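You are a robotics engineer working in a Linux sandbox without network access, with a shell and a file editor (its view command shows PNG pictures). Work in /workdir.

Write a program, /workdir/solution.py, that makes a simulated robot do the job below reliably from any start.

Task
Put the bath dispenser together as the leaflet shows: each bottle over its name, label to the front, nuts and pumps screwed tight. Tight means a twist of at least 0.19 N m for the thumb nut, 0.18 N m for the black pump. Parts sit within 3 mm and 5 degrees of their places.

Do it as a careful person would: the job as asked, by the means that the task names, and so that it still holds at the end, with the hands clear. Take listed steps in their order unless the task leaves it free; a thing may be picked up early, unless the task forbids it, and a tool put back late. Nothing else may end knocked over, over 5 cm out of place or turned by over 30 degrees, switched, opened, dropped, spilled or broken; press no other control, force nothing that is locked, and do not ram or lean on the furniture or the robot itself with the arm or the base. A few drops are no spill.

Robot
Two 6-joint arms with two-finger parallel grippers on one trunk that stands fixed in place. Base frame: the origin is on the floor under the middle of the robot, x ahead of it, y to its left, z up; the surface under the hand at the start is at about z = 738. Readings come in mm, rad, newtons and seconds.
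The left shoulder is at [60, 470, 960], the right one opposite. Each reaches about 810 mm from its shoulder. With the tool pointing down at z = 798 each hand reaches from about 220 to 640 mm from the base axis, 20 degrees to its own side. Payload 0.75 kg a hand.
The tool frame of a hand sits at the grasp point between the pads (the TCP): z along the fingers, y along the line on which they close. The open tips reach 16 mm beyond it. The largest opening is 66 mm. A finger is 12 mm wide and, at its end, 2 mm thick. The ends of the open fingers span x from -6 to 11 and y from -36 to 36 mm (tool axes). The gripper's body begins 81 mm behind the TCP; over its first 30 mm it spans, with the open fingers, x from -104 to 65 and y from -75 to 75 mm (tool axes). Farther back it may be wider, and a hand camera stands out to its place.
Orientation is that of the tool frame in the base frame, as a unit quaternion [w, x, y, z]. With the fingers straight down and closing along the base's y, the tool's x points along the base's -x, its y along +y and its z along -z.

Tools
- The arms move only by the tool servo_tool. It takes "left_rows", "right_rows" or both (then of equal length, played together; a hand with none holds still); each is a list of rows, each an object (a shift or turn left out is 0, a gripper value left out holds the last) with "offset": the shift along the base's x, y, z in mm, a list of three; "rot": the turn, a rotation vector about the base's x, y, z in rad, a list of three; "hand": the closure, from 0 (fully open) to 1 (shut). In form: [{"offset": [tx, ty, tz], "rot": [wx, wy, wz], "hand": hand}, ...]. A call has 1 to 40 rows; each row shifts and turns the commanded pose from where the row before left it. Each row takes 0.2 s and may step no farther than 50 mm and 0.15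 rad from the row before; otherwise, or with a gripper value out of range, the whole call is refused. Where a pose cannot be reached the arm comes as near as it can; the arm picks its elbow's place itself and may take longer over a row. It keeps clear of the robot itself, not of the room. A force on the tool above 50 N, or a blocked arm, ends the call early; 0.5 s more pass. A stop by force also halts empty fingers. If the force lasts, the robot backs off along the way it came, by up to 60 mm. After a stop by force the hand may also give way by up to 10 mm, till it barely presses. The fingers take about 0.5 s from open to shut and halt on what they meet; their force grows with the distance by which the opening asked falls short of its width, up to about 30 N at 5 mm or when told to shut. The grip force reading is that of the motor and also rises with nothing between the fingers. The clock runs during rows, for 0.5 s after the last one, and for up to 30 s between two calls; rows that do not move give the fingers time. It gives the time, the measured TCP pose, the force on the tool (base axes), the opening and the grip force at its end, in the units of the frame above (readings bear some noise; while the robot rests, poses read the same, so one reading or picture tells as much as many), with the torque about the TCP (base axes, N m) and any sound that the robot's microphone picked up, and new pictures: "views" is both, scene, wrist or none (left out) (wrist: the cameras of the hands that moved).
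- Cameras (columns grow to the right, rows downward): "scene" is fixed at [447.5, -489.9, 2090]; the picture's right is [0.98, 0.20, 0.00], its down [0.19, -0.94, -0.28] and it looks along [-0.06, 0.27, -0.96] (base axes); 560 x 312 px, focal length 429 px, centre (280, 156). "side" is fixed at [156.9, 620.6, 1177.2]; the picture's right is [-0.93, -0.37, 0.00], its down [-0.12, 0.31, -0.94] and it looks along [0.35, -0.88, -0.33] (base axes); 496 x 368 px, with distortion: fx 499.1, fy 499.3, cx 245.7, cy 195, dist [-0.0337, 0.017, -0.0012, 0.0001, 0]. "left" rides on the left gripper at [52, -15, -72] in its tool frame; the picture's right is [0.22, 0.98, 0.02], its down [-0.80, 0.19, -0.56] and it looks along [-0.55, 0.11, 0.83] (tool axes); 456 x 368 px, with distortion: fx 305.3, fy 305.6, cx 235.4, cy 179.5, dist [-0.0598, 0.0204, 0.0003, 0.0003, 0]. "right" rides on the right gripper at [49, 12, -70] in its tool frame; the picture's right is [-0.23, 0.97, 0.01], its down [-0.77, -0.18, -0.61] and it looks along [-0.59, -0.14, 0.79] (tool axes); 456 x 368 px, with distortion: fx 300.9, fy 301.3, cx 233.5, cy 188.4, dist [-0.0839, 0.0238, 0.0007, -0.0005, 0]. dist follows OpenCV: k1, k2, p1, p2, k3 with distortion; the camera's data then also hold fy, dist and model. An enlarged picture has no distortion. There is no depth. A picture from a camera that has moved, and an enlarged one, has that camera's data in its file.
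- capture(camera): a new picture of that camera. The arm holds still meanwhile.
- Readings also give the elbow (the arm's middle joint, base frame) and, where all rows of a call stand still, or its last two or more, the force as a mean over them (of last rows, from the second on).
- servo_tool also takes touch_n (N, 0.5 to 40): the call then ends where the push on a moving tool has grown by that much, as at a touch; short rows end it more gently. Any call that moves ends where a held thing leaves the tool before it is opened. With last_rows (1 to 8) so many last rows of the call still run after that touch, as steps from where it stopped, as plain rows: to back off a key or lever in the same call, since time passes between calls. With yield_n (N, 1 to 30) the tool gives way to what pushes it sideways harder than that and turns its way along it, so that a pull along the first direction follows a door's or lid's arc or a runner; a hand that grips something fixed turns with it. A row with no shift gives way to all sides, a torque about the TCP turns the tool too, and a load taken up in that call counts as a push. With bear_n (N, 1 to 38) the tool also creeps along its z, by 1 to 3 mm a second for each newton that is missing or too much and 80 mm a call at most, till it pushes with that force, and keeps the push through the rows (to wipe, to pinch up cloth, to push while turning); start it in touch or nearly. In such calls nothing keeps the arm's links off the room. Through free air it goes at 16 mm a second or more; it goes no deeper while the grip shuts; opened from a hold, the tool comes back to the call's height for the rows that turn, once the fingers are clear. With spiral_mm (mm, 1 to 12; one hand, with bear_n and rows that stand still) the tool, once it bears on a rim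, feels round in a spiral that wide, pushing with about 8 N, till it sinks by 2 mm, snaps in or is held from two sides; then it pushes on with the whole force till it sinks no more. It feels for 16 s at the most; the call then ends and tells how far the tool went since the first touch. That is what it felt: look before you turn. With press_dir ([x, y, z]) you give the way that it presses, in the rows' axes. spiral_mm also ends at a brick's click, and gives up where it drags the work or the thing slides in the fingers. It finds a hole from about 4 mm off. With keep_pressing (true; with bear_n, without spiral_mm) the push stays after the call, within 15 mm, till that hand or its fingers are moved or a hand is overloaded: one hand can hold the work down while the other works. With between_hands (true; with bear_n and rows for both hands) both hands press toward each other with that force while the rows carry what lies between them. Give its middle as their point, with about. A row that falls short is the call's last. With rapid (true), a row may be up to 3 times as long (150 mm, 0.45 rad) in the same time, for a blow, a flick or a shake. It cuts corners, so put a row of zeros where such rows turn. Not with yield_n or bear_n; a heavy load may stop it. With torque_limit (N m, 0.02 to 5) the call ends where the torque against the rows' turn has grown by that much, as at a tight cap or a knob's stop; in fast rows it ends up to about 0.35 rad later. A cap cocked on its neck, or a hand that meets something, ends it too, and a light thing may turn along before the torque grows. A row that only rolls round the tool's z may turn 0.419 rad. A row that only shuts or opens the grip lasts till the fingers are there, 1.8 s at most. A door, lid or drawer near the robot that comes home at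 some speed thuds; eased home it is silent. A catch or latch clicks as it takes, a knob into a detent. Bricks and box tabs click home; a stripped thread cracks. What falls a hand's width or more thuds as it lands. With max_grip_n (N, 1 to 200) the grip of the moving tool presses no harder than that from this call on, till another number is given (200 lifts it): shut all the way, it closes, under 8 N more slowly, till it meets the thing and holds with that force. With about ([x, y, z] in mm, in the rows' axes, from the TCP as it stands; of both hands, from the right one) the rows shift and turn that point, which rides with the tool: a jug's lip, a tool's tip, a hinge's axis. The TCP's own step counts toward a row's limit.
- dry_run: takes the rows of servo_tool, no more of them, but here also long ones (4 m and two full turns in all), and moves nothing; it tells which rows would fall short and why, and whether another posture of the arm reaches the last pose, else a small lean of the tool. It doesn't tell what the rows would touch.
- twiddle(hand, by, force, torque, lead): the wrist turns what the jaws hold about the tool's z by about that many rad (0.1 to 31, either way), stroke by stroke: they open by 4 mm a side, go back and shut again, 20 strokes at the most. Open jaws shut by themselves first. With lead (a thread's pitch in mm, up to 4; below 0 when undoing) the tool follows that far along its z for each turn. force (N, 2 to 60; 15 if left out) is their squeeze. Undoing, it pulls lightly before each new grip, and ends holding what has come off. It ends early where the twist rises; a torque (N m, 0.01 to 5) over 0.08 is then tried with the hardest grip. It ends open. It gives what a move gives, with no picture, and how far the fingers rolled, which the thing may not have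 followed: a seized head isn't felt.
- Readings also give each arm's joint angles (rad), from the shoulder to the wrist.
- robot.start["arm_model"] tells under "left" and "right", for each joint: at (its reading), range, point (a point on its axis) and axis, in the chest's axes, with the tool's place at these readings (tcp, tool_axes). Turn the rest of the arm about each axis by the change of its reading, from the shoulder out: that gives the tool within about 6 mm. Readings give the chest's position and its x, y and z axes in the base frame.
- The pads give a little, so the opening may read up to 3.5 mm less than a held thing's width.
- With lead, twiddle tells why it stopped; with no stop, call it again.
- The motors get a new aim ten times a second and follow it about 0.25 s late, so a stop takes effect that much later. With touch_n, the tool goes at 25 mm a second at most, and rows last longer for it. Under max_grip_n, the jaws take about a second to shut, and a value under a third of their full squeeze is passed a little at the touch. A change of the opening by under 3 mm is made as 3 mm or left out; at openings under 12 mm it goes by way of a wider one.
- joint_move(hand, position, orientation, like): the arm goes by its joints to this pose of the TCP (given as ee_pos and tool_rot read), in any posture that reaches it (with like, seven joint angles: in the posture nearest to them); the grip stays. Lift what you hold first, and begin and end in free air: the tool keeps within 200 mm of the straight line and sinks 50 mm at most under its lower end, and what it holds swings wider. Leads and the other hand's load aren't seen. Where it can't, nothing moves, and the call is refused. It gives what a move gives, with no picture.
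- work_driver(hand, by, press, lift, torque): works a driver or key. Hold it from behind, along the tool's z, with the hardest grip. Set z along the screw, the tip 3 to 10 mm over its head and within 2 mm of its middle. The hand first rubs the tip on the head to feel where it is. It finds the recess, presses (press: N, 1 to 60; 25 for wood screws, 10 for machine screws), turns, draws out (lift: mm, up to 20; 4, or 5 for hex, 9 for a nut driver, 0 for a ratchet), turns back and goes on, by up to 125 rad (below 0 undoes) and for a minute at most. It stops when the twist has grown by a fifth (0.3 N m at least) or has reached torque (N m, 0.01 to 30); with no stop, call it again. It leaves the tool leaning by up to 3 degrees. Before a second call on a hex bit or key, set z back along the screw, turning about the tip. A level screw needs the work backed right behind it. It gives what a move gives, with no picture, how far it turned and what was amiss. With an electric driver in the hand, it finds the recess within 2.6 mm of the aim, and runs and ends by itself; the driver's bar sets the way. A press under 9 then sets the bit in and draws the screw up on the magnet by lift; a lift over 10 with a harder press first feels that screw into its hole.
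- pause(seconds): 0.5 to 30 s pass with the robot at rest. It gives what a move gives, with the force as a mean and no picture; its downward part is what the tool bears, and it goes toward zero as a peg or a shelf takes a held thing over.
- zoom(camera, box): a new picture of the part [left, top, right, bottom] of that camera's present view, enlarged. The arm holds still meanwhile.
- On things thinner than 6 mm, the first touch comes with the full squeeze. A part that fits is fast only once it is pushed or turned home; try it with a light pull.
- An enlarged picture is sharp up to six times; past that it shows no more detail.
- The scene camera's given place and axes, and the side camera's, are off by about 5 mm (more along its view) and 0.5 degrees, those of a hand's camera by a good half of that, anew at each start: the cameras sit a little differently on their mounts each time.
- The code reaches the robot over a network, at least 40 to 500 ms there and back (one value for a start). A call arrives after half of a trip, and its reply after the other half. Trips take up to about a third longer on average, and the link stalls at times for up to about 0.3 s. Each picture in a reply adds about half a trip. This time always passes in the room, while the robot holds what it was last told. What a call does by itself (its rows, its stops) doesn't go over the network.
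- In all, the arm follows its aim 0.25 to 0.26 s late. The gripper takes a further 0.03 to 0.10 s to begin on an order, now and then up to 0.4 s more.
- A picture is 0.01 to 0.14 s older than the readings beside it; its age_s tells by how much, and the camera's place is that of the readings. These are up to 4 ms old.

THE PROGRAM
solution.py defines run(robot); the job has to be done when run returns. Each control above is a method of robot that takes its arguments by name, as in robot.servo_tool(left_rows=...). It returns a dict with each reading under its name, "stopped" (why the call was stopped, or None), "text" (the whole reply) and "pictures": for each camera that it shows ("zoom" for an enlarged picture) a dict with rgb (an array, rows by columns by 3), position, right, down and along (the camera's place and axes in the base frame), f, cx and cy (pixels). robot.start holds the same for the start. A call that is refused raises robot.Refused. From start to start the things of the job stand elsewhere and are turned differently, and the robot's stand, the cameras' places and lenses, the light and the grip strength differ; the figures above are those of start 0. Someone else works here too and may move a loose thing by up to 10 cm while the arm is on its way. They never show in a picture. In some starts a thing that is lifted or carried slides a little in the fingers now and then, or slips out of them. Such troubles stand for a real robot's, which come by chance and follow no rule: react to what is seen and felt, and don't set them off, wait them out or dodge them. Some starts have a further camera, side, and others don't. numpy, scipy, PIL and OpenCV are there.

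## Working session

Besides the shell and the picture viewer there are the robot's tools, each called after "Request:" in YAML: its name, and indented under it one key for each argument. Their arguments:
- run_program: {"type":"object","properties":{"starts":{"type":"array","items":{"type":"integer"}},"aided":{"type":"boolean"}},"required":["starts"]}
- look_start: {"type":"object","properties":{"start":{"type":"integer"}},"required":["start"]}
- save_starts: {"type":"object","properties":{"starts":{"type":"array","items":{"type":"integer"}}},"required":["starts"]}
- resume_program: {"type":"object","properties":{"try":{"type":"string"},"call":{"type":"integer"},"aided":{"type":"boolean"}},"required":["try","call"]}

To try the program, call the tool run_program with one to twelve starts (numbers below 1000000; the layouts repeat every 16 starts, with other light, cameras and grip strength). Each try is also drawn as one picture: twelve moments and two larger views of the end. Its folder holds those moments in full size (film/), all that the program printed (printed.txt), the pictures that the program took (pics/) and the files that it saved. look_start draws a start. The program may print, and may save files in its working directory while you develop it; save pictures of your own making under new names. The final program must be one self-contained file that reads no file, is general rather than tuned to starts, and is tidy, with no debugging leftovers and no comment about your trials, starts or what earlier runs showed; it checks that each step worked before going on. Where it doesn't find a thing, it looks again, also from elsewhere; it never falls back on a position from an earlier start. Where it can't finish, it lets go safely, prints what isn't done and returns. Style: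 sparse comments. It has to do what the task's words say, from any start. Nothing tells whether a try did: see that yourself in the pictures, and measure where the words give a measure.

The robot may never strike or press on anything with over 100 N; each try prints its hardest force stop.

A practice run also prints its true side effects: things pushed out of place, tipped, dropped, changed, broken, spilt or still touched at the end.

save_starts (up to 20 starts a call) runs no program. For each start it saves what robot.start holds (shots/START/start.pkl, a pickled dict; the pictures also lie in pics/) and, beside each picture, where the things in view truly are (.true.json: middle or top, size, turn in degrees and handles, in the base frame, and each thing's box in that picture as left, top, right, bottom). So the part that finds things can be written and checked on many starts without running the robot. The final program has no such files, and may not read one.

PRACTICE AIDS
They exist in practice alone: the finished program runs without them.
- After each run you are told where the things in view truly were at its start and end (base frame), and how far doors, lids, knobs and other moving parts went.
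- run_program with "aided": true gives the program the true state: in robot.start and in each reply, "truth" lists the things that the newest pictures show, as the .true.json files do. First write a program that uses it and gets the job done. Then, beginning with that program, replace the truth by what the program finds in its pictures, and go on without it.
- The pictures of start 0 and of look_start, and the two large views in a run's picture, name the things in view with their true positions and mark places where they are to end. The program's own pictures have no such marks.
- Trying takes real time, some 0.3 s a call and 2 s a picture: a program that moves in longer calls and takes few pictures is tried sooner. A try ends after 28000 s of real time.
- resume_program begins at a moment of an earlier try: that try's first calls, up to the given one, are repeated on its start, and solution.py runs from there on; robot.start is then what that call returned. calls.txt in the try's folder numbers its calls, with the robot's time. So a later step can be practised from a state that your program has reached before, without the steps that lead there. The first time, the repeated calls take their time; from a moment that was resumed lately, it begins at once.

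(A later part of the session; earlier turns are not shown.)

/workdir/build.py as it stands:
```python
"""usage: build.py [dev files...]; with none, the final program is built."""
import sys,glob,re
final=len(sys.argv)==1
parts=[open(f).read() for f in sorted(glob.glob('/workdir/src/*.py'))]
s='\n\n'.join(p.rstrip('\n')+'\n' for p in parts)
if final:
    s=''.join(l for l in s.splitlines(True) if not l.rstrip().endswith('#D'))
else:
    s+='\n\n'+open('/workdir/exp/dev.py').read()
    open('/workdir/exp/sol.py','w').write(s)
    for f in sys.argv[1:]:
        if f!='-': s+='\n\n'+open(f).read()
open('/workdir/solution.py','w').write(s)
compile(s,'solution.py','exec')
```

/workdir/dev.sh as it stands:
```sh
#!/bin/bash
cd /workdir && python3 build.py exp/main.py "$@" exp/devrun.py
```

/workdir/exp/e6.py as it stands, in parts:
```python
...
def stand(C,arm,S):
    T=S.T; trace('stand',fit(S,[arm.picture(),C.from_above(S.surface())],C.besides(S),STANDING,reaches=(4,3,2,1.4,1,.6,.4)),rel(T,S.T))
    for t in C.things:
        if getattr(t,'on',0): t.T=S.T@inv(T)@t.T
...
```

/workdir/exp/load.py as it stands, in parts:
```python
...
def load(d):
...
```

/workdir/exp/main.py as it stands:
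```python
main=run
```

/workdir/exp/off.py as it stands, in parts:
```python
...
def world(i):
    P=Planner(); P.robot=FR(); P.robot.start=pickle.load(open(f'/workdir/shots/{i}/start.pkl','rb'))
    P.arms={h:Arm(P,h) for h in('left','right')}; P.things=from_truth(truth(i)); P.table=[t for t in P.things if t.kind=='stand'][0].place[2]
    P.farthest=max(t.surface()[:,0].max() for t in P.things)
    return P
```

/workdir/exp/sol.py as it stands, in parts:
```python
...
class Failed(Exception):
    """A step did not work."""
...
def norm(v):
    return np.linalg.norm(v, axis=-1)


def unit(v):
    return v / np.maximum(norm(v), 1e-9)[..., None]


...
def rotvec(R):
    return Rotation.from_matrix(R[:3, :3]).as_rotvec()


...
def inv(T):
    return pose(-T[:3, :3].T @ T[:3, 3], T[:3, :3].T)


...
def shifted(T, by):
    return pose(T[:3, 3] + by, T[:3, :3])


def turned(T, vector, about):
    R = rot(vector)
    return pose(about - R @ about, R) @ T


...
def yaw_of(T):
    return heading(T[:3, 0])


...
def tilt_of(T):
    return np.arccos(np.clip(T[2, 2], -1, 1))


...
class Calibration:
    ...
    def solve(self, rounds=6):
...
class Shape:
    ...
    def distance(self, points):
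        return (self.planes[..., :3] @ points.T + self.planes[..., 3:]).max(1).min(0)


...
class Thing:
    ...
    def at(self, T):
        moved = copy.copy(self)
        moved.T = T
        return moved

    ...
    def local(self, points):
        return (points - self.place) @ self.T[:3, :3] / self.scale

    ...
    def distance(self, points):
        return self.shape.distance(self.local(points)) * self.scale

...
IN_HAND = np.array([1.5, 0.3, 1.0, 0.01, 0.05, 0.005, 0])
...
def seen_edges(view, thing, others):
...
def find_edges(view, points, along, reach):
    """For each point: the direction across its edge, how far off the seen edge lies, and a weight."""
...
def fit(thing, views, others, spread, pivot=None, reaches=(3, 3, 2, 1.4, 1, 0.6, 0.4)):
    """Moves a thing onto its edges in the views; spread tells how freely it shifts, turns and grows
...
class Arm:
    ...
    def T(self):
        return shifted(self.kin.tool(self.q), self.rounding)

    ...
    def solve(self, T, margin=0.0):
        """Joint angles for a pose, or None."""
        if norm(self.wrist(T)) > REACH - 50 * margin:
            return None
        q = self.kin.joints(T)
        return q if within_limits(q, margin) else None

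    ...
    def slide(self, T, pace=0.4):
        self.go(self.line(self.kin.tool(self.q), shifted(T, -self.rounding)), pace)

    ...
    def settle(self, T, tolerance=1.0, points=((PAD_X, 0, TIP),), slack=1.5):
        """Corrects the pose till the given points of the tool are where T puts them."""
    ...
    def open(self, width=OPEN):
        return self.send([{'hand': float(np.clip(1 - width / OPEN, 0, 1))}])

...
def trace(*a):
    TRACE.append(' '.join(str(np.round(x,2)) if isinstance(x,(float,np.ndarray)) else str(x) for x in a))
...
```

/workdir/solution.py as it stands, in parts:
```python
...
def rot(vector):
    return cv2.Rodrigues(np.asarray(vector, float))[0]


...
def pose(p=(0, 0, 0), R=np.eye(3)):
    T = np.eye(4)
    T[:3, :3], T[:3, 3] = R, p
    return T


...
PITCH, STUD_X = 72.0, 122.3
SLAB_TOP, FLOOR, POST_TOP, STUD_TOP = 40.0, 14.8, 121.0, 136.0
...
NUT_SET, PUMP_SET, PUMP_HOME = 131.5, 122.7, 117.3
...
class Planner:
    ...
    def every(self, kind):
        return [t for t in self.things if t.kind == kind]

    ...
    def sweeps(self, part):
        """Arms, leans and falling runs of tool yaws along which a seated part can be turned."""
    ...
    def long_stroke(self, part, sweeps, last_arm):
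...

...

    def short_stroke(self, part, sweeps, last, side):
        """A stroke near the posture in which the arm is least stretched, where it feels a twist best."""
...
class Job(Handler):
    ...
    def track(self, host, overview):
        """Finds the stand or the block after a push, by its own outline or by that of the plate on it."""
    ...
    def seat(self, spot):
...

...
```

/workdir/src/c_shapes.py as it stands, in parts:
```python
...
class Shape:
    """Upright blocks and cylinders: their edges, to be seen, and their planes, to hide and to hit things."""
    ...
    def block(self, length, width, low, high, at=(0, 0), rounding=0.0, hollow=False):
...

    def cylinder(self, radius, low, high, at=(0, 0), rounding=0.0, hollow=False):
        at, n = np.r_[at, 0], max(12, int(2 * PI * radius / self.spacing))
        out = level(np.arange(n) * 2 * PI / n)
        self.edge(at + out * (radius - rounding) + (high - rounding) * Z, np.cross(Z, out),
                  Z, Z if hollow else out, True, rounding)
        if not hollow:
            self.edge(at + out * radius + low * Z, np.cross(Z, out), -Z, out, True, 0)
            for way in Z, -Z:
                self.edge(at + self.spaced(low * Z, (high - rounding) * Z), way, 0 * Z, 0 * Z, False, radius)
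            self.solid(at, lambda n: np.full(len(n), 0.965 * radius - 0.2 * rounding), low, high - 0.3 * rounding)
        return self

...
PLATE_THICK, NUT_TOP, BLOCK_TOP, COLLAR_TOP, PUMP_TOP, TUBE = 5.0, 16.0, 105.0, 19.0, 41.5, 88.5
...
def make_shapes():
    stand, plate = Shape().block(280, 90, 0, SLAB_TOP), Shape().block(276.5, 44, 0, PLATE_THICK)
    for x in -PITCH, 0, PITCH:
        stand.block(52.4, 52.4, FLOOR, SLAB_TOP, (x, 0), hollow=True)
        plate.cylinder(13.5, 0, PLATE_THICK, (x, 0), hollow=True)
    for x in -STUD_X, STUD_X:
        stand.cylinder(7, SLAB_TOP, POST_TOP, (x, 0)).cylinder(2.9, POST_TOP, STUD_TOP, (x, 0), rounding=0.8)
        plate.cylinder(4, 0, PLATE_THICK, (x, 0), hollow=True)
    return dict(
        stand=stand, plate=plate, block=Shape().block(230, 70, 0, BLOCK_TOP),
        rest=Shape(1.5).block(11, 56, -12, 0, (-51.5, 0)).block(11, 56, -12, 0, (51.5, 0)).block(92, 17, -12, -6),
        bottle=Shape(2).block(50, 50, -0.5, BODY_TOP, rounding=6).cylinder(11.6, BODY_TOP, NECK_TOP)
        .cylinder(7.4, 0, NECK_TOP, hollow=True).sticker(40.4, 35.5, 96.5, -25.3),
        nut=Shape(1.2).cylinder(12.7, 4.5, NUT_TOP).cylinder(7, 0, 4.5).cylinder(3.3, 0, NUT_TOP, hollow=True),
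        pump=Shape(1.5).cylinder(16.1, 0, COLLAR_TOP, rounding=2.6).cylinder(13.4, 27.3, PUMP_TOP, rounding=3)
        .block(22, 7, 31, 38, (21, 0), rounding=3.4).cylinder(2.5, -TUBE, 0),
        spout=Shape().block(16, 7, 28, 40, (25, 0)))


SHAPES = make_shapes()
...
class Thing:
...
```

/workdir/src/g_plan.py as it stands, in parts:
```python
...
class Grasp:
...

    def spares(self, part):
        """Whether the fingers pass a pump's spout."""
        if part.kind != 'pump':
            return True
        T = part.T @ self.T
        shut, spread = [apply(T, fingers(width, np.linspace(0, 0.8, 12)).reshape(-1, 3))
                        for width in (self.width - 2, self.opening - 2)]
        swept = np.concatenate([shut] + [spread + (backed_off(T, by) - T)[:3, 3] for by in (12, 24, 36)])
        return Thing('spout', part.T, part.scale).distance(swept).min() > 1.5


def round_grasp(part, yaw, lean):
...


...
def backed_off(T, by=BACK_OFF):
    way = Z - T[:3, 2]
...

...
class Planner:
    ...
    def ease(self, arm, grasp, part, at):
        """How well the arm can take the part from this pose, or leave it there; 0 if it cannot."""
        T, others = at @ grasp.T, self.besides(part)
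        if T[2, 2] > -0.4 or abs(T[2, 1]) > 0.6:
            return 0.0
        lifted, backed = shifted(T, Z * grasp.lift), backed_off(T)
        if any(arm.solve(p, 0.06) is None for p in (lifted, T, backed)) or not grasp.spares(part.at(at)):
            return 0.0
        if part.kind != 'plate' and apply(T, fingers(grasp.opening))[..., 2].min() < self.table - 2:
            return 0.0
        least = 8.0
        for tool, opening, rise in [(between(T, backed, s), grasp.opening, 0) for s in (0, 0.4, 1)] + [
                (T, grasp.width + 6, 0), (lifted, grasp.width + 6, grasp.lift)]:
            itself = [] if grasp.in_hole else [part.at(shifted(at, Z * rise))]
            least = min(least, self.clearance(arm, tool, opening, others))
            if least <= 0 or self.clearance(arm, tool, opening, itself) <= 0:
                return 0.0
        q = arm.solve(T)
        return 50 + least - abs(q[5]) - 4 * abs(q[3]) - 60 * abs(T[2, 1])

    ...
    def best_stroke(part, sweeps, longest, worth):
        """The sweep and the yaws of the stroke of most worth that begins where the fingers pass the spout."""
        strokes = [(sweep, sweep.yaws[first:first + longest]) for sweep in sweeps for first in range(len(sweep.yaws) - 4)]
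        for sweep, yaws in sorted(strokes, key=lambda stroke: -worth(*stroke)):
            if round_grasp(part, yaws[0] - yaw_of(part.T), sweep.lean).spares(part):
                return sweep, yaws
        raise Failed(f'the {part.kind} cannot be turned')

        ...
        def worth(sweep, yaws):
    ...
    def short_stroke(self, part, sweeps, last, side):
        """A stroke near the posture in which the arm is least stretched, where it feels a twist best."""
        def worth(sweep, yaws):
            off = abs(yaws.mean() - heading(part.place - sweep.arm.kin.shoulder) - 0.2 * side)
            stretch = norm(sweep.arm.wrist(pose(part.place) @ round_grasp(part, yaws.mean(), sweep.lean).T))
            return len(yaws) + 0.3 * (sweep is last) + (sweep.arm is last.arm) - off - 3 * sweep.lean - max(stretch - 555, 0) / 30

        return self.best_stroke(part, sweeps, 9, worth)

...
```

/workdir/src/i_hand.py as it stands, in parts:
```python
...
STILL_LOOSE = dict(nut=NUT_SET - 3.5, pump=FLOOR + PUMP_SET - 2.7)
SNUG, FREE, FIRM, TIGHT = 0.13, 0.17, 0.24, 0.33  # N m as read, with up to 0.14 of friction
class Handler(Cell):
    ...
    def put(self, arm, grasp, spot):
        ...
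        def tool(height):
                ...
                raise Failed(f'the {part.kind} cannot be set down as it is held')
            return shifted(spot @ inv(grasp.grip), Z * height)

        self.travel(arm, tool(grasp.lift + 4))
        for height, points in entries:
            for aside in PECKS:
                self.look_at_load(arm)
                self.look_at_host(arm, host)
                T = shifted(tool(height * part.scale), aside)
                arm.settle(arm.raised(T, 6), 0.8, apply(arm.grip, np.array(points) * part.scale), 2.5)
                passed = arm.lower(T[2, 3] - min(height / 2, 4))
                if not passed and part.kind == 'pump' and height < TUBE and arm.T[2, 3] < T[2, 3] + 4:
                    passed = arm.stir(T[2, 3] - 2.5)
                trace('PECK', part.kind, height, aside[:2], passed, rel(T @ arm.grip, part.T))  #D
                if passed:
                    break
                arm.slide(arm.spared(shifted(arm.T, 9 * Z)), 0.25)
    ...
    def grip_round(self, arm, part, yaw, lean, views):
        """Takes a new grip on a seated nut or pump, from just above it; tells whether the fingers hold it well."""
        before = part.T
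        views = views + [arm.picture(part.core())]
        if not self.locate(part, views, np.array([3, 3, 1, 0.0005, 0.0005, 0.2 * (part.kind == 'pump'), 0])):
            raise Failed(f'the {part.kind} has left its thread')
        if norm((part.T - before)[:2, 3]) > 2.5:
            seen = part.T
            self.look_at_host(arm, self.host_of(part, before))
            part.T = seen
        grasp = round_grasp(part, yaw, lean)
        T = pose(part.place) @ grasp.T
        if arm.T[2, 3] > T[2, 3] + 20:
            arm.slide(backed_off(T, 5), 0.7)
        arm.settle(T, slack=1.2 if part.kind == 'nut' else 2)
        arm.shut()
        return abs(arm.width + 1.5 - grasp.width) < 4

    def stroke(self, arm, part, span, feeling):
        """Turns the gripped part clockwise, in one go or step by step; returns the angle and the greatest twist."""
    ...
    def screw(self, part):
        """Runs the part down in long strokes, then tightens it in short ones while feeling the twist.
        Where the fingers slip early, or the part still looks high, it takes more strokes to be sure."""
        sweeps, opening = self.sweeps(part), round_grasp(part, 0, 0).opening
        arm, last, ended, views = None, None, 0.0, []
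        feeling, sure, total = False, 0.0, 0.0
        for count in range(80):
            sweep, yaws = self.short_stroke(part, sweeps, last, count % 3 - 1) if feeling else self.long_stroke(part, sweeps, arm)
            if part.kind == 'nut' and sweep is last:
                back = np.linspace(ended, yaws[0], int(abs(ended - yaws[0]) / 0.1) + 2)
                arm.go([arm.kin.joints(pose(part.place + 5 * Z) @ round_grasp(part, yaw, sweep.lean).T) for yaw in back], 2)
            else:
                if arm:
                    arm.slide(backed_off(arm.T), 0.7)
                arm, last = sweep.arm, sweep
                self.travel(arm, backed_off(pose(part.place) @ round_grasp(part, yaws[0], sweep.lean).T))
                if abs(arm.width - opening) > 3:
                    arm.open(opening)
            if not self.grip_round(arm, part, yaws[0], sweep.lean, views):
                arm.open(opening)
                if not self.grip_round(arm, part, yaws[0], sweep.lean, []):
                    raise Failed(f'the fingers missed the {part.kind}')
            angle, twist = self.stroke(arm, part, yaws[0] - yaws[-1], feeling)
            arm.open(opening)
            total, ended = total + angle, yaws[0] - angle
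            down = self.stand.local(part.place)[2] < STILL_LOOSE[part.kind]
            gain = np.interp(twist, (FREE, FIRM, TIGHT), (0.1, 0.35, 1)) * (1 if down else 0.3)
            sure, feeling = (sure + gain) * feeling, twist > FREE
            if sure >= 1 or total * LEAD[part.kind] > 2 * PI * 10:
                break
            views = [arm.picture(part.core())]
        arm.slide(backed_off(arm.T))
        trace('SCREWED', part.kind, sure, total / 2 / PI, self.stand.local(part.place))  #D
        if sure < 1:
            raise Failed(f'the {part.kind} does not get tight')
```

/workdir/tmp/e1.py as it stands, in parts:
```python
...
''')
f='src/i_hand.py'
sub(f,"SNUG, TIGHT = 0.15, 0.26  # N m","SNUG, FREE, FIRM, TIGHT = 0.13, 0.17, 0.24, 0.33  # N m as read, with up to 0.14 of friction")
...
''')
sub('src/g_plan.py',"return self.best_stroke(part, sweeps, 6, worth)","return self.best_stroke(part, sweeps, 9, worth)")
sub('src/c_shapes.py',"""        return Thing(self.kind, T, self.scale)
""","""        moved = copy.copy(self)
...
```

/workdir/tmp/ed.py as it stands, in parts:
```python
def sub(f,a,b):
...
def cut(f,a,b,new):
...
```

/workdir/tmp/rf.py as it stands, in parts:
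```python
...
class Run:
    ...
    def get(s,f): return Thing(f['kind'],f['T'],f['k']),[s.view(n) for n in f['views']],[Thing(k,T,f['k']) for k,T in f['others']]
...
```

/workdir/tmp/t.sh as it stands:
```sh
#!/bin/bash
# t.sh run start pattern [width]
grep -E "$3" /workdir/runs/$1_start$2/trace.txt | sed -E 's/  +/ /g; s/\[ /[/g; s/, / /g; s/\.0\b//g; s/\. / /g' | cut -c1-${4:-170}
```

View /workdir/tmp/m.png

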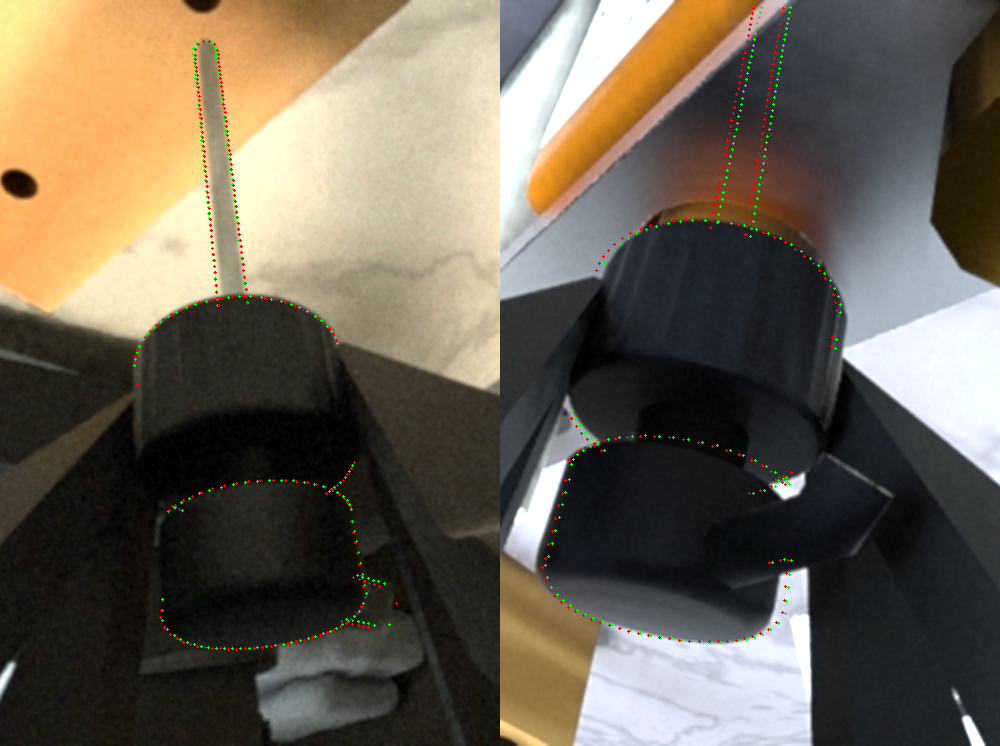

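```bash
cd /workdir && cat > tmp/ih3.py <<'E'
import sys; sys.path[:0]=['/workdir/exp','/workdir/tmp']
from rf import *
import glob,itertools
S=[]
for d in '023_start34 023_start39 023_start42 023_start43 023_start46 025_start38 025_start43 025_start45 025_start47 025_start51 025_start53 025_start55'.split():
    try: R=Run(d)
    except Exception as e: print(d,e); continue
    rad=[]
    for n,g in itertools.groupby([f for f in R.F if f['kind']=='pump' and f['spread'][1]==0.3],key=lambda f:f['n']):
        f=list(g)[0]; t,vs,o=R.get(f); p,a=seen_edges(vs[0],t,o); z=t.local(p)[:,2]; use=(z<-5)&(z>-85)
        if use.sum()>60:
            _,off,w=find_edges(vs[0],p[use],a[use],1.0); ac=unit(np.cross(a[use],p[use]-vs[0].eye)); r=norm(t.local(p[use]+ac*off[:,None])[:,:2])
            side=(a[use]@t.T[:3,2]>0); rad.append((np.median(r[side&(w>.3)])+np.median(r[~side&(w>.3)]))/2)
            tr=[x for e in R.L[n-3:n] for x in e['r'].get('truth',[]) if x['name'].endswith('pump')]; tr=min(tr,key=lambda x:norm(x['centre']-t.place))
            S.append((d,n,f,vs,tr))
    print(d,'k %.3f'%f['k'],len(rad),np.round(np.nanpercentile(rad,(10,50,90)),2))
pickle.dump(S,open('/workdir/tmp/ih.pkl','wb'))
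E
python3 tmp/ih3.py 2>&1 | grep -v Warn | grep start
```

```text
023_start34 k 0.994 6 [2.06 2.13 2.26]
023_start39 k 0.976 6 [1.96 2.01 2.18]
023_start42 k 1.051 6 [2.11 2.21 2.27]
023_start43 k 0.986 7 [1.98 2.07 2.41]
023_start46 k 0.936 4 [2.   2.32 2.42]
025_start38 k 0.949 4 [2.24 2.3  2.38]
025_start43 k 0.986 21 [1.99 2.09 2.43]
025_start45 k 1.019 3 [2.15 2.35 2.79]
025_start47 k 0.921 6 [2.16 2.23 2.26]
025_start51 k 0.970 6 [1.96 2.09 2.31]
025_start53 k 0.946 8 [2.2  2.26 2.41]
025_start55 k 0.976 4 [2.15 2.22 2.33]
```

```bash
cd /workdir && cat > tmp/e3.py <<'E'
import sys; sys.path[:0]=['/workdir/tmp']
from ed import *
f='src/c_shapes.py'
sub(f,"def cylinder(self, radius, low, high, at=(0, 0), rounding=0.0, hollow=False):\n        at, n = np.r_[at, 0], max(12,","def cylinder(self, radius, low, high, at=(0, 0), rounding=0.0, hollow=False, points=12):\n        at, n = np.r_[at, 0], max(points,")
sub(f,".cylinder(2.5, -TUBE, 0)",".cylinder(2.15, -TUBE, 0, points=36)")
E
python3 tmp/e3.py; python3 build.py -; cat > tmp/ih4.py <<'E'
import sys; sys.path[:0]=['/workdir/exp','/workdir/tmp']
from rf import *
S=pickle.load(open('/workdir/tmp/ih.pkl','rb'))
def shape(r,n): return Shape(1.5).cylinder(16.1, 0, COLLAR_TOP, rounding=2.6).cylinder(13.4, 27.3, PUMP_TOP, rounding=3).block(22, 7, 31, 38, (21, 0), rounding=3.4).cylinder(r, -TUBE, 0,points=n)
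for r,n,sp in (2.5,12,IN_HAND),(2.15,12,IN_HAND),(2.15,36,IN_HAND),(2.15,36,np.array([1.5,.5,1,.015,.05,.015,0])):
    SHAPES['pump']=shape(r,n); E=[];M=[];B=[]
    for d,c,f,vs,tr in S:
        o=[Thing(k,T,f['k']) for k,T in f['others']]; P=f['pivot']; res=[]
        for by in (0,-.05,.05,-.12,.12,-.2,.2):
            t=Thing('pump',turned(f['T0'],by*P[:3,1],P[:3,3]),f['k']); res.append((fit(t,vs,o,sp,P)[0]+.065*(by==0),t))
        s,t=max(res,key=lambda x:x[0]); E.append(np.degrees(tilt_of(t.T))-tr['tilt']); B.append(s)
        M.append(s-max([a for a,b in res if norm(rotvec(inv(t.T)@b.T))>.06]+[0]))
    print(r,n,sp[3],'tilt err rms %.2f'%np.sqrt(np.mean(np.square(E))),'n>2.5:',(np.abs(E)>2.5).sum(),'share %.2f min %.2f'%(np.mean(B),min(B)),'margin',np.percentile(M,(5,25,50)).round(2),len(E))
E
python3 tmp/ih4.py
```

```text
2.5 12 0.01 tilt err rms 2.14 n>2.5: 12 share 0.71 min 0.46 margin [0.01 0.09 0.14] 81
2.15 12 0.01 tilt err rms 1.51 n>2.5: 4 share 0.71 min 0.48 margin [0.02 0.09 0.16] 81
2.15 36 0.01 tilt err rms 1.53 n>2.5: 6 share 0.71 min 0.50 margin [0.04 0.08 0.15] 81
2.15 36 0.015 tilt err rms 1.38 n>2.5: 8 share 0.71 min 0.51 margin [0.01 0.08 0.14] 81
```

```bash
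cd /workdir && cat > tmp/e4.py <<'E'
import sys; sys.path[:0]=['/workdir/tmp']
from ed import *
f='src/g_plan.py'
sub(f,"def spares(self, part):","def spares(self, part, margin=1.5):")
sub(f,".distance(swept).min() > 1.5",".distance(swept).min() > margin")
sub(f,"""        if any(arm.solve(p, 0.06) is None for p in (lifted, T, backed)) or not grasp.spares(part.at(at)):
""","""        if any(arm.solve(p, 0.06) is None for p in (lifted, T, backed)) or not grasp.spares(part.at(at), self.margin / 2):
""")
cut(f,'''        """The sweep and the yaws of the stroke of most worth''',"        raise Failed(f'the {part.kind} cannot be turned')",'''        """The sweep and the yaws of the stroke of most worth in which the fingers pass the spout, even if they slip."""
        strokes = [(sweep, sweep.yaws[first:first + longest]) for sweep in sweeps for first in range(len(sweep.yaws) - 4)]
        for margin, slip in (5, 4), (3, 2), (1.5, 1):
            for sweep, yaws in sorted(strokes, key=lambda stroke: -worth(*stroke)):
                if all(round_grasp(part, yaw - yaw_of(part.T), sweep.lean).spares(part, margin) for yaw in yaws[:slip]):
                    return sweep, yaws
''')
sub(f,"self.best_stroke(part, sweeps, 9, worth)","self.best_stroke(part, sweeps, 9 if part.kind == 'nut' else 6, worth)")
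f='src/i_hand.py'
sub(f,"T = shifted(tool(height * part.scale), aside)","T = shifted(tool(height * part.scale), aside * (2.5 if height >= TUBE else 1))")
sub(f,"""        if arm.T[2, 3] > T[2, 3] + 20:
            arm.slide(backed_off(T, 5), 0.7)
""","""        if not round_grasp(part, yaw - yaw_of(part.T), lean).spares(part):
            return False
        if arm.T[2, 3] > T[2, 3] + 20:
            arm.settle(backed_off(T), 3, slack=6)
            arm.slide(backed_off(T, 5), 0.7)
""")
cut(f,"            if not self.grip_round(arm, part, yaws[0], sweep.lean, views):","            if sure >= 1 or",'''            if self.grip_round(arm, part, yaws[0], sweep.lean, views):
                angle, twist = self.stroke(arm, part, yaws[0] - yaws[-1], feeling)
                down = self.stand.local(part.place)[2] < STILL_LOOSE[part.kind]
                gain = np.interp(twist, (FREE, FIRM, TIGHT), (0.1, 0.35, 1)) * (1 if down else 0.3)
                sure, feeling = (sure + gain) * (feeling and twist > FREE), twist > FREE
            else:
                angle, misses = 0.0, misses + 1
                trace('MISS', part.kind, arm.width)  #D
            arm.open(opening)
            total, ended = total + angle, yaws[0] - angle
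''')
sub(f,"if sure >= 1 or total","if sure >= 1 or misses > 3 or total")
sub(f,"feeling, sure, total = False, 0.0, 0.0","feeling, sure, total, misses = False, 0.0, 0.0, 0")
E
python3 tmp/e4.py; tmp/t.sh 025 47 "LEG plate|TROUBLE" 140; tmp/t.sh 025 38 "LEG plate|TROUBLE" 140 | head -8
```

```text
262 384 LEG plate left lean 15 w 40.53 [114.22 0 2.48] [609.58 52.06 749.6 ] [601.21 99.32 749.61] tilt [0 0.] margin 8
281 422 TROUBLE the plate did not follow
301 484 LEG plate left lean 0 w 51.58 [-102.24 0 -1.61] [592.85 98.82 748.4 ] [395.2 210.16 737.17] tilt [13 0.] margin 8
327 540 LEG plate left lean 20 w 40.53 [0 0 5.16] [396.24 209.38 737.08] [469.36 8.66 848.36] tilt [0 0.] margin 8
315 499 LEG plate right lean 40 w 53.14 [-105.33 -3.05 2.97] [648.65 -53.8 754.99] [334.79 15.15 742.94] tilt [0 0.] margin 8
329 535 TROUBLE in carry the plate slipped out of the fingers
329 535 TROUBLE the plate slipped out of the fingers
352 604 LEG plate right lean 20 w 41.75 [-41.75 0 5.17] [421.32 -52.45 742.65] [334.79 15.15 742.94] tilt [0 0.] margin 8
366 656 TROUBLE in carry the plate slipped out of the fingers
366 656 TROUBLE the plate slipped out of the fingers
389 722 LEG plate left lean -20 w 53.14 [105.33 -1.62 5.17] [426.08 -53.03 742.42] [319.9 -29.76 742.94] tilt [1 0.] margin 8
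415 781 LEG plate left lean 20 w 41.75 [0 0 5.17] [318.89 -31.66 742.83] [490.69 13.83 858.01] tilt [0 0.] margin 8
```

```bash
cd /workdir
python3 build.py - && python3 -m pyflakes solution.py 2>/dev/null | head; cat > tmp/sw.py <<'E'
import sys; sys.path[:0]=['/workdir/exp','/workdir/tmp']
from off import *
for i in (0,4,9,13):
    j=world(i); j=j[0] if isinstance(j,tuple) else j
    st=j.every('stand')[0]; j.stand=st
    for b,x in zip(j.every('bottle'),(-PITCH,0,PITCH)): b.T=j.seat((x,0,FLOOR))
    j.every('plate')[0].T=j.seat((0,0,POST_TOP))
    for b,x in zip(j.every('nut'),(-STUD_X,STUD_X)): b.T=j.seat((x,0,126))
    for p,x in zip(j.every('pump'),(-PITCH,0,PITCH)):
        p.T=j.seat((x,0,FLOOR+PUMP_SET)); S=j.sweeps(p); out=[]; t0=time.time()
        for yaw in np.arange(0,6.2,.8):
            p.T=pose(p.place,rot(Z*yaw)); s,y=j.long_stroke(p,S,None); s2,y2=j.short_stroke(p,S,s,0); out.append('%d/%d'%(5*len(y)-5,5*len(y2)-5))
        print(i,x,' '.join(out),'%.1f'%(time.time()-t0))
E
python3 tmp/sw.py && ./dev.sh
```

```text
Traceback (most recent call last):
  File "/workdir/tmp/sw.py", line 6, in <module>
    for b,x in zip(j.every('bottle'),(-PITCH,0,PITCH)): b.T=j.seat((x,0,FLOOR))
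                                                            ^^^^^^
AttributeError: 'Planner' object has no attribute 'seat'
```

```bash
cd /workdir && sed -i 's/j.stand=st$/j.stand=st; j.seat=lambda s: Job.seat(j,s)/' tmp/sw.py && python3 tmp/sw.py && ./dev.sh
```

```text
0 -72.0 65/25 115/25 160/25 170/25 70/25 110/25 155/25 30/25 0.2
0 0 215/25 195/25 215/25 215/25 215/25 200/25 215/25 215/25 0.2
0 72.0 215/25 200/25 215/25 215/25 215/25 210/25 215/25 215/25 0.2
4 -72.0 110/25 120/25 70/25 65/25 110/25 50/25 55/25 105/25 0.1
4 0 50/25 95/25 100/25 120/25 25/25 70/25 100/25 30/25 0.1
4 72.0 70/25 110/25 130/25 150/25 50/25 95/25 130/25 40/25 0.2
9 -72.0 75/25 95/25 120/25 130/25 35/25 75/25 120/25 60/25 0.1
9 0 215/25 195/25 215/25 215/25 215/25 205/25 215/25 215/25 0.2
9 72.0 215/25 205/25 215/25 215/25 215/25 210/25 215/25 215/25 0.2
13 -72.0 120/25 130/25 100/25 75/25 120/25 55/25 100/25 95/25 0.1
13 0 60/25 105/25 140/25 140/25 45/25 90/25 135/25 30/25 0.2
13 72.0 215/25 195/25 215/25 215/25 215/25 200/25 215/25 215/25 0.2
```

Request:
run_program:
  starts: [36,38,45,49,48,50,56,58,60,62]
  aided: true

```text
start 36: the program ran to its end; ended at 2158 s after 1188 calls; force stops 1, the hardest at 50 N; side effects: none; picture: runs/026_start36/film.png
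truly, at the start (base frame, mm): shampoo bottle middle [513.0, 313.0, 814.0], turned -68.0 degrees; conditioner bottle middle [568.0, 248.0, 814.0], turned -58.0 degrees; body wash bottle middle [400.0, 34.0, 814.0], turned 82.0 degrees; locking plate middle [613.0, 12.0, 761.0], turned -73.0 degrees; thumb nut middle [615.0, -173.0, 755.0], turned -25.0 degrees; thumb nut middle [526.0, -239.0, 755.0], turned -67.0 degrees; black pump middle [444.0, -362.0, 830.0], turned 4.0 degrees; black pump middle [522.0, -356.0, 830.0], turned 11.0 degrees; black pump middle [597.0, -351.0, 830.0], turned 4.0 degrees; slate dispenser stand middle [510.0, -36.0, 816.0], turned -82.0 degrees; plate rest middle [610.0, 16.0, 752.0], turned -76.0 degrees; pump block middle [520.0, -348.0, 800.0], turned -86.0 degrees
truly, at the end (base frame, mm): shampoo bottle middle [500.0, 36.0, 829.0], turned -83.0 degrees; conditioner bottle middle [511.0, -37.0, 829.0], turned -84.0 degrees; body wash bottle middle [521.0, -110.0, 829.0], turned -84.0 degrees; locking plate middle [509.0, -37.0, 872.0], turned -82.0 degrees; thumb nut middle [529.0, -160.0, 883.0], turned 133.0 degrees; thumb nut middle [492.0, 87.0, 883.0], turned 104.0 degrees; black pump middle [498.0, 44.0, 857.0], turned -167.0 degrees; black pump middle [508.0, -29.0, 857.0], turned -164.0 degrees; black pump middle [528.0, -106.0, 857.0], turned 119.0 degrees
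The dispenser is assembled.
real 2617

start 38: the program ran to its end; ended at 2695 s after 1305 calls; force stops 0; side effects: none; picture: runs/026_start38/film.png
truly, at the start (base frame, mm): shampoo bottle middle [426.0, 269.0, 806.0], turned -83.0 degrees; conditioner bottle middle [662.0, 243.0, 806.0], turned 100.0 degrees; body wash bottle middle [524.0, 323.0, 806.0], turned 25.0 degrees; locking plate middle [644.0, -56.0, 756.0], turned 100.0 degrees; thumb nut middle [371.0, -192.0, 750.0], turned -79.0 degrees; thumb nut middle [493.0, -177.0, 750.0], turned -132.0 degrees; black pump middle [463.0, -271.0, 821.0], turned -9.0 degrees; black pump middle [534.0, -282.0, 821.0], turned -9.0 degrees; black pump middle [604.0, -293.0, 821.0], turned -9.0 degrees; slate dispenser stand middle [486.0, 12.0, 807.0], turned -71.0 degrees
truly, at the end (base frame, mm): shampoo bottle middle [475.0, 86.0, 819.0], turned -77.0 degrees; conditioner bottle middle [491.0, 19.0, 819.0], turned -78.0 degrees; body wash bottle middle [506.0, -48.0, 819.0], turned -79.0 degrees; locking plate middle [491.0, 18.0, 859.0], turned 103.0 degrees; thumb nut middle [465.0, 132.0, 869.0], turned -88.0 degrees; thumb nut middle [517.0, -95.0, 869.0], turned 151.0 degrees; black pump middle [481.0, 90.0, 845.0], turned 131.0 degrees; black pump middle [498.0, 22.0, 845.0], turned 120.0 degrees; black pump middle [502.0, -55.0, 845.0], turned -28.0 degrees
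The dispenser is assembled.
real 3062

start 45: the program ran to its end; ended at 2233 s after 1175 calls; force stops 0; side effects: none; picture: runs/026_start45/film.png
truly, at the start (base frame, mm): shampoo bottle middle [612.0, 149.0, 814.0], turned -108.0 degrees; conditioner bottle middle [503.0, 152.0, 814.0], turned -118.0 degrees; body wash bottle middle [358.0, 211.0, 814.0], turned -51.0 degrees; locking plate middle [587.0, -117.0, 760.0], turned 60.0 degrees; thumb nut middle [379.0, -166.0, 754.0], turned -179.0 degrees; thumb nut middle [467.0, -240.0, 754.0], turned -58.0 degrees; black pump middle [432.0, -358.0, 830.0], turned -17.0 degrees; black pump middle [506.0, -380.0, 830.0], turned -17.0 degrees; black pump middle [579.0, -402.0, 830.0], turned -17.0 degrees; slate dispenser stand middle [461.0, -50.0, 816.0], turned -89.0 degrees; pump block middle [508.0, -372.0, 800.0], turned -107.0 degrees
truly, at the end (base frame, mm): shampoo bottle middle [461.0, 23.0, 828.0], turned -91.0 degrees; conditioner bottle middle [462.0, -50.0, 828.0], turned -91.0 degrees; body wash bottle middle [463.0, -124.0, 828.0], turned -91.0 degrees; locking plate middle [461.0, -51.0, 871.0], turned 91.0 degrees; thumb nut middle [460.0, 75.0, 882.0], turned 86.0 degrees; thumb nut middle [464.0, -175.0, 882.0], turned -28.0 degrees; black pump middle [459.0, 31.0, 857.0], turned -172.0 degrees; black pump middle [460.0, -58.0, 857.0], turned -15.0 degrees; black pump middle [461.0, -132.0, 857.0], turned -16.0 degrees
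The dispenser is assembled.
real 2539

start 49: the program ran to its end; ended at 2280 s after 1297 calls; force stops 0; side effects: none; picture: runs/026_start49/film.png
truly, at the start (base frame, mm): shampoo bottle middle [636.0, 143.0, 808.0], turned -92.0 degrees; conditioner bottle middle [545.0, 273.0, 808.0], turned -67.0 degrees; body wash bottle middle [379.0, 121.0, 808.0], turned -179.0 degrees; locking plate middle [596.0, -80.0, 754.0], turned -97.0 degrees; thumb nut middle [358.0, -300.0, 748.0], turned -58.0 degrees; thumb nut middle [492.0, -284.0, 748.0], turned -99.0 degrees; black pump middle [443.0, -405.0, 824.0], turned 8.0 degrees; black pump middle [519.0, -394.0, 824.0], turned 8.0 degrees; black pump middle [595.0, -384.0, 824.0], turned 8.0 degrees; slate dispenser stand middle [478.0, -83.0, 810.0], turned -107.0 degrees; plate rest middle [591.0, -81.0, 746.0], turned -111.0 degrees; pump block middle [518.0, -386.0, 794.0], turned -82.0 degrees; leaflet middle [749.0, -93.0, 863.0], turned -100.0 degrees
truly, at the end (base frame, mm): shampoo bottle middle [501.0, -13.0, 822.0], turned -110.0 degrees; conditioner bottle middle [478.0, -83.0, 822.0], turned -110.0 degrees; body wash bottle middle [456.0, -153.0, 822.0], turned -110.0 degrees; locking plate middle [479.0, -84.0, 865.0], turned -107.0 degrees; thumb nut middle [516.0, 36.0, 876.0], turned -166.0 degrees; thumb nut middle [441.0, -202.0, 876.0], turned -149.0 degrees; black pump middle [503.0, -20.0, 851.0], turned 17.0 degrees; black pump middle [471.0, -87.0, 851.0], turned -58.0 degrees; black pump middle [455.0, -145.0, 851.0], turned -174.0 degrees
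Trying again: the bottle slipped out of the fingers
The dispenser is assembled.
real 2882

start 48: the program ran to its end; ended at 1893 s after 1033 calls; force stops 0; side effects: none; picture: runs/026_start48/film.png
truly, at the start (base frame, mm): shampoo bottle middle [562.0, 59.0, 803.0], turned -111.0 degrees; conditioner bottle middle [339.0, -11.0, 803.0], turned -92.0 degrees; body wash bottle middle [427.0, 109.0, 803.0], turned -106.0 degrees; locking plate middle [595.0, -132.0, 752.0], turned -105.0 degrees; thumb nut middle [319.0, -216.0, 746.0], turned -80.0 degrees; thumb nut middle [577.0, -348.0, 746.0], turned -93.0 degrees; black pump middle [368.0, -433.0, 818.0], turned 4.0 degrees; black pump middle [441.0, -428.0, 818.0], turned 4.0 degrees; black pump middle [515.0, -423.0, 818.0], turned 4.0 degrees; pump block middle [441.0, -420.0, 789.0], turned -86.0 degrees; slate dispenser stand middle [468.0, -154.0, 805.0], turned -96.0 degrees
truly, at the end (base frame, mm): shampoo bottle middle [472.0, -84.0, 817.0], turned -97.0 degrees; conditioner bottle middle [465.0, -154.0, 817.0], turned -97.0 degrees; body wash bottle middle [459.0, -224.0, 817.0], turned -97.0 degrees; locking plate middle [466.0, -154.0, 858.0], turned -95.0 degrees; thumb nut middle [476.0, -35.0, 868.0], turned -133.0 degrees; thumb nut middle [455.0, -273.0, 868.0], turned -25.0 degrees; black pump middle [470.0, -91.0, 844.0], turned -10.0 degrees; black pump middle [461.0, -147.0, 844.0], turned -148.0 degrees; black pump middle [455.0, -218.0, 844.0], turned -148.0 degrees
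The dispenser is assembled.
real 2327

start 50: the program ran to its end; ended at 2675 s after 1271 calls; force stops 0; side effects: none; picture: runs/026_start50/film.png
truly, at the start (base frame, mm): shampoo bottle middle [498.0, 332.0, 807.0], turned 118.0 degrees; conditioner bottle middle [418.0, 191.0, 807.0], turned 36.0 degrees; body wash bottle middle [577.0, 183.0, 807.0], turned 47.0 degrees; locking plate middle [668.0, -75.0, 755.0], turned -79.0 degrees; thumb nut middle [417.0, -189.0, 749.0], turned -62.0 degrees; thumb nut middle [483.0, -221.0, 749.0], turned -88.0 degrees; black pump middle [434.0, -308.0, 823.0], turned -11.0 degrees; black pump middle [507.0, -323.0, 823.0], turned -11.0 degrees; black pump middle [580.0, -337.0, 823.0], turned -11.0 degrees; pump block middle [509.0, -315.0, 793.0], turned -101.0 degrees; slate dispenser stand middle [498.0, 0.0, 809.0], turned -113.0 degrees; plate rest middle [673.0, -77.0, 747.0], turned -73.0 degrees
truly, at the end (base frame, mm): shampoo bottle middle [528.0, 64.0, 821.0], turned -116.0 degrees; conditioner bottle middle [499.0, -2.0, 821.0], turned -116.0 degrees; body wash bottle middle [470.0, -67.0, 821.0], turned -116.0 degrees; locking plate middle [498.0, -1.0, 863.0], turned -114.0 degrees; thumb nut middle [549.0, 110.0, 874.0], turned 13.0 degrees; thumb nut middle [450.0, -113.0, 874.0], turned 7.0 degrees; black pump middle [523.0, 69.0, 849.0], turned -133.0 degrees; black pump middle [493.0, 3.0, 849.0], turned -123.0 degrees; black pump middle [476.0, -72.0, 849.0], turned 51.0 degrees
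Trying again: something is under the hand
Trying again: the plate slipped out of the fingers
The dispenser is assembled.
real 3162

start 56: the program ran to its end; ended at 1389 s after 613 calls; force stops 0; side effects: none; picture: runs/026_start56/film.png
truly, at the start (base frame, mm): shampoo bottle middle [501.0, 150.0, 814.0], turned -65.0 degrees; conditioner bottle middle [549.0, 39.0, 814.0], turned 107.0 degrees; body wash bottle middle [452.0, 66.0, 814.0], turned -106.0 degrees; locking plate middle [532.0, -263.0, 759.0], turned -119.0 degrees; thumb nut middle [342.0, -366.0, 753.0], turned -107.0 degrees; thumb nut middle [303.0, -322.0, 753.0], turned 103.0 degrees; black pump middle [280.0, -495.0, 830.0], turned 10.0 degrees; black pump middle [357.0, -482.0, 830.0], turned 10.0 degrees; black pump middle [433.0, -469.0, 830.0], turned 10.0 degrees; pump block middle [355.0, -474.0, 799.0], turned -80.0 degrees; slate dispenser stand middle [426.0, -181.0, 815.0], turned -135.0 degrees; plate rest middle [529.0, -265.0, 751.0], turned -115.0 degrees
truly, at the end (base frame, mm): shampoo bottle middle [475.0, -130.0, 828.0], turned -135.0 degrees; conditioner bottle middle [423.0, -183.0, 828.0], turned -135.0 degrees; body wash bottle middle [371.0, -236.0, 828.0], turned -134.0 degrees; locking plate middle [526.0, -271.0, 759.0], turned -118.0 degrees; thumb nut middle [342.0, -366.0, 753.0], turned -107.0 degrees; thumb nut middle [303.0, -322.0, 753.0], turned 103.0 degrees; black pump middle [280.0, -495.0, 830.0], turned 10.0 degrees; black pump middle [357.0, -482.0, 830.0], turned 10.0 degrees; black pump middle [433.0, -469.0, 830.0], turned 10.0 degrees
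Trying again: the plate slipped out of the fingers
Trying again: the plate is not where it was
Trying again: the plate is not where it was
Trying again: the plate is not where it was
Trying again: the plate is not where it was
Trying again: the plate is not where it was
Trying again: the plate is not where it was
Trying again: the plate is not where it was
Trying again: the plate is not where it was
Trying again: the plate is not where it was
Trying again: the plate is not where it was
Trying again: the plate is not where it was
Not done: the plate could not be fitted. Still to be fitted: plate, nut, nut, pump, pump, pump
real 1893

start 58: the program ran to its end; ended at 2146 s after 1145 calls; force stops 5, the hardest at 50 N; side effects: none; picture: runs/026_start58/film.png
truly, at the start (base frame, mm): shampoo bottle middle [460.0, 174.0, 803.0], turned -77.0 degrees; conditioner bottle middle [568.0, 252.0, 803.0], turned -51.0 degrees; body wash bottle middle [353.0, 199.0, 803.0], turned -23.0 degrees; locking plate middle [616.0, 42.0, 748.0], turned -92.0 degrees; thumb nut middle [401.0, -204.0, 741.0], turned -92.0 degrees; thumb nut middle [642.0, -172.0, 741.0], turned -111.0 degrees; black pump middle [424.0, -391.0, 819.0], turned 26.0 degrees; black pump middle [496.0, -357.0, 819.0], turned 26.0 degrees; black pump middle [567.0, -322.0, 819.0], turned 26.0 degrees; slate dispenser stand middle [482.0, -32.0, 804.0], turned -86.0 degrees; plate rest middle [613.0, 40.0, 739.0], turned -73.0 degrees; pump block middle [492.0, -349.0, 788.0], turned -64.0 degrees
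truly, at the end (base frame, mm): shampoo bottle middle [475.0, 46.0, 817.0], turned -90.0 degrees; conditioner bottle middle [479.0, -30.0, 817.0], turned -89.0 degrees; body wash bottle middle [482.0, -106.0, 817.0], turned -89.0 degrees; locking plate middle [477.0, -31.0, 862.0], turned -87.0 degrees; thumb nut middle [472.0, 98.0, 873.0], turned 25.0 degrees; thumb nut middle [485.0, -159.0, 873.0], turned -32.0 degrees; black pump middle [470.0, 39.0, 846.0], turned -37.0 degrees; black pump middle [486.0, -28.0, 846.0], turned 108.0 degrees; black pump middle [489.0, -101.0, 846.0], turned 125.0 degrees
Trying again: the arm was stopped on its way
The dispenser is assembled.
real 2644

start 60: the program ran to its end; ended at 2088 s after 1068 calls; force stops 2, the hardest at 50 N; side effects: none; picture: runs/026_start60/film.png
truly, at the start (base frame, mm): shampoo bottle middle [476.0, 268.0, 807.0], turned -128.0 degrees; conditioner bottle middle [445.0, 23.0, 807.0], turned 33.0 degrees; body wash bottle middle [565.0, -6.0, 807.0], turned -34.0 degrees; locking plate middle [602.0, -196.0, 760.0], turned 77.0 degrees; thumb nut middle [312.0, -196.0, 753.0], turned -88.0 degrees; thumb nut middle [436.0, -380.0, 753.0], turned -99.0 degrees; black pump middle [391.0, -486.0, 822.0], turned 17.0 degrees; black pump middle [458.0, -466.0, 822.0], turned 15.0 degrees; black pump middle [525.0, -445.0, 822.0], turned 17.0 degrees; pump block middle [456.0, -459.0, 794.0], turned -73.0 degrees; slate dispenser stand middle [441.0, -167.0, 809.0], turned -91.0 degrees; plate rest middle [598.0, -195.0, 752.0], turned -100.0 degrees
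truly, at the end (base frame, mm): shampoo bottle middle [441.0, -99.0, 820.0], turned -92.0 degrees; conditioner bottle middle [441.0, -166.0, 820.0], turned -92.0 degrees; body wash bottle middle [441.0, -234.0, 820.0], turned -92.0 degrees; locking plate middle [440.0, -167.0, 860.0], turned 90.0 degrees; thumb nut middle [440.0, -280.0, 869.0], turned 152.0 degrees; thumb nut middle [441.0, -53.0, 869.0], turned 75.0 degrees; black pump middle [441.0, -106.0, 846.0], turned 3.0 degrees; black pump middle [441.0, -174.0, 846.0], turned -2.0 degrees; black pump middle [441.0, -241.0, 846.0], turned 7.0 degrees
The dispenser is assembled.
real 2487

start 62: the program ran to its end; ended at 1878 s after 1227 calls; force stops 0; side effects: none; picture: runs/026_start62/film.png
truly, at the start (base frame, mm): shampoo bottle middle [508.0, 214.0, 798.0], turned -55.0 degrees; conditioner bottle middle [665.0, 33.0, 798.0], turned 122.0 degrees; body wash bottle middle [392.0, 3.0, 798.0], turned 70.0 degrees; locking plate middle [590.0, -244.0, 749.0], turned 65.0 degrees; thumb nut middle [466.0, -345.0, 743.0], turned -123.0 degrees; thumb nut middle [403.0, -199.0, 743.0], turned -88.0 degrees; black pump middle [378.0, -427.0, 812.0], turned -16.0 degrees; black pump middle [446.0, -446.0, 812.0], turned -16.0 degrees; black pump middle [513.0, -465.0, 812.0], turned -16.0 degrees; slate dispenser stand middle [521.0, -140.0, 799.0], turned -108.0 degrees; pump block middle [448.0, -439.0, 785.0], turned -106.0 degrees; plate rest middle [593.0, -243.0, 741.0], turned -104.0 degrees
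truly, at the end (base frame, mm): shampoo bottle middle [540.0, -77.0, 811.0], turned -111.0 degrees; conditioner bottle middle [519.0, -142.0, 811.0], turned -111.0 degrees; body wash bottle middle [496.0, -205.0, 811.0], turned -111.0 degrees; locking plate middle [518.0, -142.0, 850.0], turned 71.0 degrees; thumb nut middle [556.0, -33.0, 860.0], turned -35.0 degrees; thumb nut middle [481.0, -250.0, 860.0], turned -126.0 degrees; black pump middle [535.0, -82.0, 837.0], turned -51.0 degrees; black pump middle [526.0, -140.0, 837.0], turned 101.0 degrees; black pump middle [504.0, -205.0, 837.0], turned 91.0 degrees
The dispenser is assembled.
real 2328
```

```bash
cd /workdir; for s in 36 38 45 48 49 50 58 60 62; do echo -n "$s: "; awk '$3=="stroke"{n++; if($9==1){m=-99; for(i=17;i<=NF;i++) if($i>m) m=$i; printf "%d ",m} else if($10=="True") printf "s "; else if ($12>0.17) printf "e%s ",$12} $3=="MISS"{printf "MISS "} $3=="SCREWED"{printf "[%s %.1ft n%d] ",substr($4,1,1),$6,n; n=0}' runs/026_start$s/trace.txt; echo; done; tmp/t.sh 026 56 "LEG plate|TROUBLE|REFOUND|TRUE|locate plate" 150 | head -20
```

```text
36: s 34 [n 5.5t n16] s 38 [n 5.6t n11] s 35 [p 2.0t n11] s 33 [p 2.1t n12] s 6 s 44 [p 2.0t n8] 
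38: s 42 [n 7.2t n14] s 38 [n 7.2t n21] s 46 [p 2.1t n7] s 33 [p 2.1t n10] s 37 [p 2.1t n11] 
45: s 44 [n 5.6t n13] s 44 [n 5.5t n11] s 34 [p 2.0t n10] s 8 s 36 [p 2.0t n9] s 35 [p 2.0t n5] 
48: s 35 [n 6.2t n20] s 37 [n 5.9t n11] s 37 [p 2.4t n7] e0.25 39 [p 2.4t n5] s 37 [p 2.4t n5] 
49: s 45 [n 6.2t n23] s 34 [n 5.4t n11] MISS s 38 [p 2.4t n11] s 34 [p 2.5t n9] s 46 [p 2.4t n6] 
50: s 32 40 [n 6.4t n21] e0.18 35 [n 6.1t n11] s 38 [p 1.8t n9] s 37 [p 1.9t n9] s 37 [p 1.9t n7] 
58: s 41 [n 5.5t n11] s 35 [n 5.6t n11] s 6 s 38 [p 2.0t n9] s 17 39 [p 2.0t n10] s 50 [p 2.0t n5] 
60: s 34 [n 6.4t n14] s 35 [n 6.4t n12] s 57 [p 2.4t n6] s 34 [p 2.4t n6] s 36 [p 2.4t n7] 
62: s 29 42 [n 5.5t n30] s 38 [n 5.4t n10] s -1 s 35 [p 1.7t n11] e0.21 43 [p 1.7t n4] e0.27 52 [p 1.7t n4] 
332 444 LEG plate right lean 0 w 45.42 [-37.16 0 -2.16] [539.13 -259.94 757.16] [432.67 -179.04 869.6 ] tilt [0 0.] margin 8
336 453 locate plate 0.75 [-0.1 -0.4 -0.3 -0 -0 -0.4]
339 455 locate plate 0.77 [-0.1 0 -0.1 -0 0 -0 ]
345 461 locate plate 0.8 [-0.2 -0.4 -0.5 -0.1 0 -0.3]
346 465 TROUBLE in carry the plate slipped out of the fingers
346 465 TROUBLE the plate slipped out of the fingers
368 518 REFOUND plate 0.37 3 [415.74 -179.63 956.18] 47.15 0.76
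368 518 TRUE ([526 -271 759] 0 [757 762])
368 518 LEG plate right lean 0 w 45.42 [0 0 -2.16] [417.75 -178.7 954.05] [395.03 0.28 744.83] tilt [47 0.] margin 8
372 552 locate plate 0.36 LOST
372 552 TROUBLE the plate is not where it was
391 601 REFOUND plate 0.39 3 [417.32 -181.39 951.39] 40.97 4.92
391 601 TRUE ([526 -271 759] 0 [757 762])
391 601 LEG plate right lean 0 w 45.42 [0 0 -2.16] [419.3 -181.01 949.07] [395.03 0.28 744.83] tilt [41 0.] margin 8
395 636 locate plate 0.43 [-1.5 -0.4 4.4 -3.5 -0.5 0.1]
398 638 locate plate 0.36 LOST
398 638 TROUBLE the plate is not where it was
417 687 REFOUND plate 0.4 3 [418.67 -183.36 947.25] 38.2 2.46
417 687 TRUE ([526 -271 759] 0 [757 762])
417 687 LEG plate right lean 0 w 45.42 [0 0 -2.16] [420.52 -182.94 944.83] [395.03 0.28 744.83] tilt [38 0.] margin 8
```

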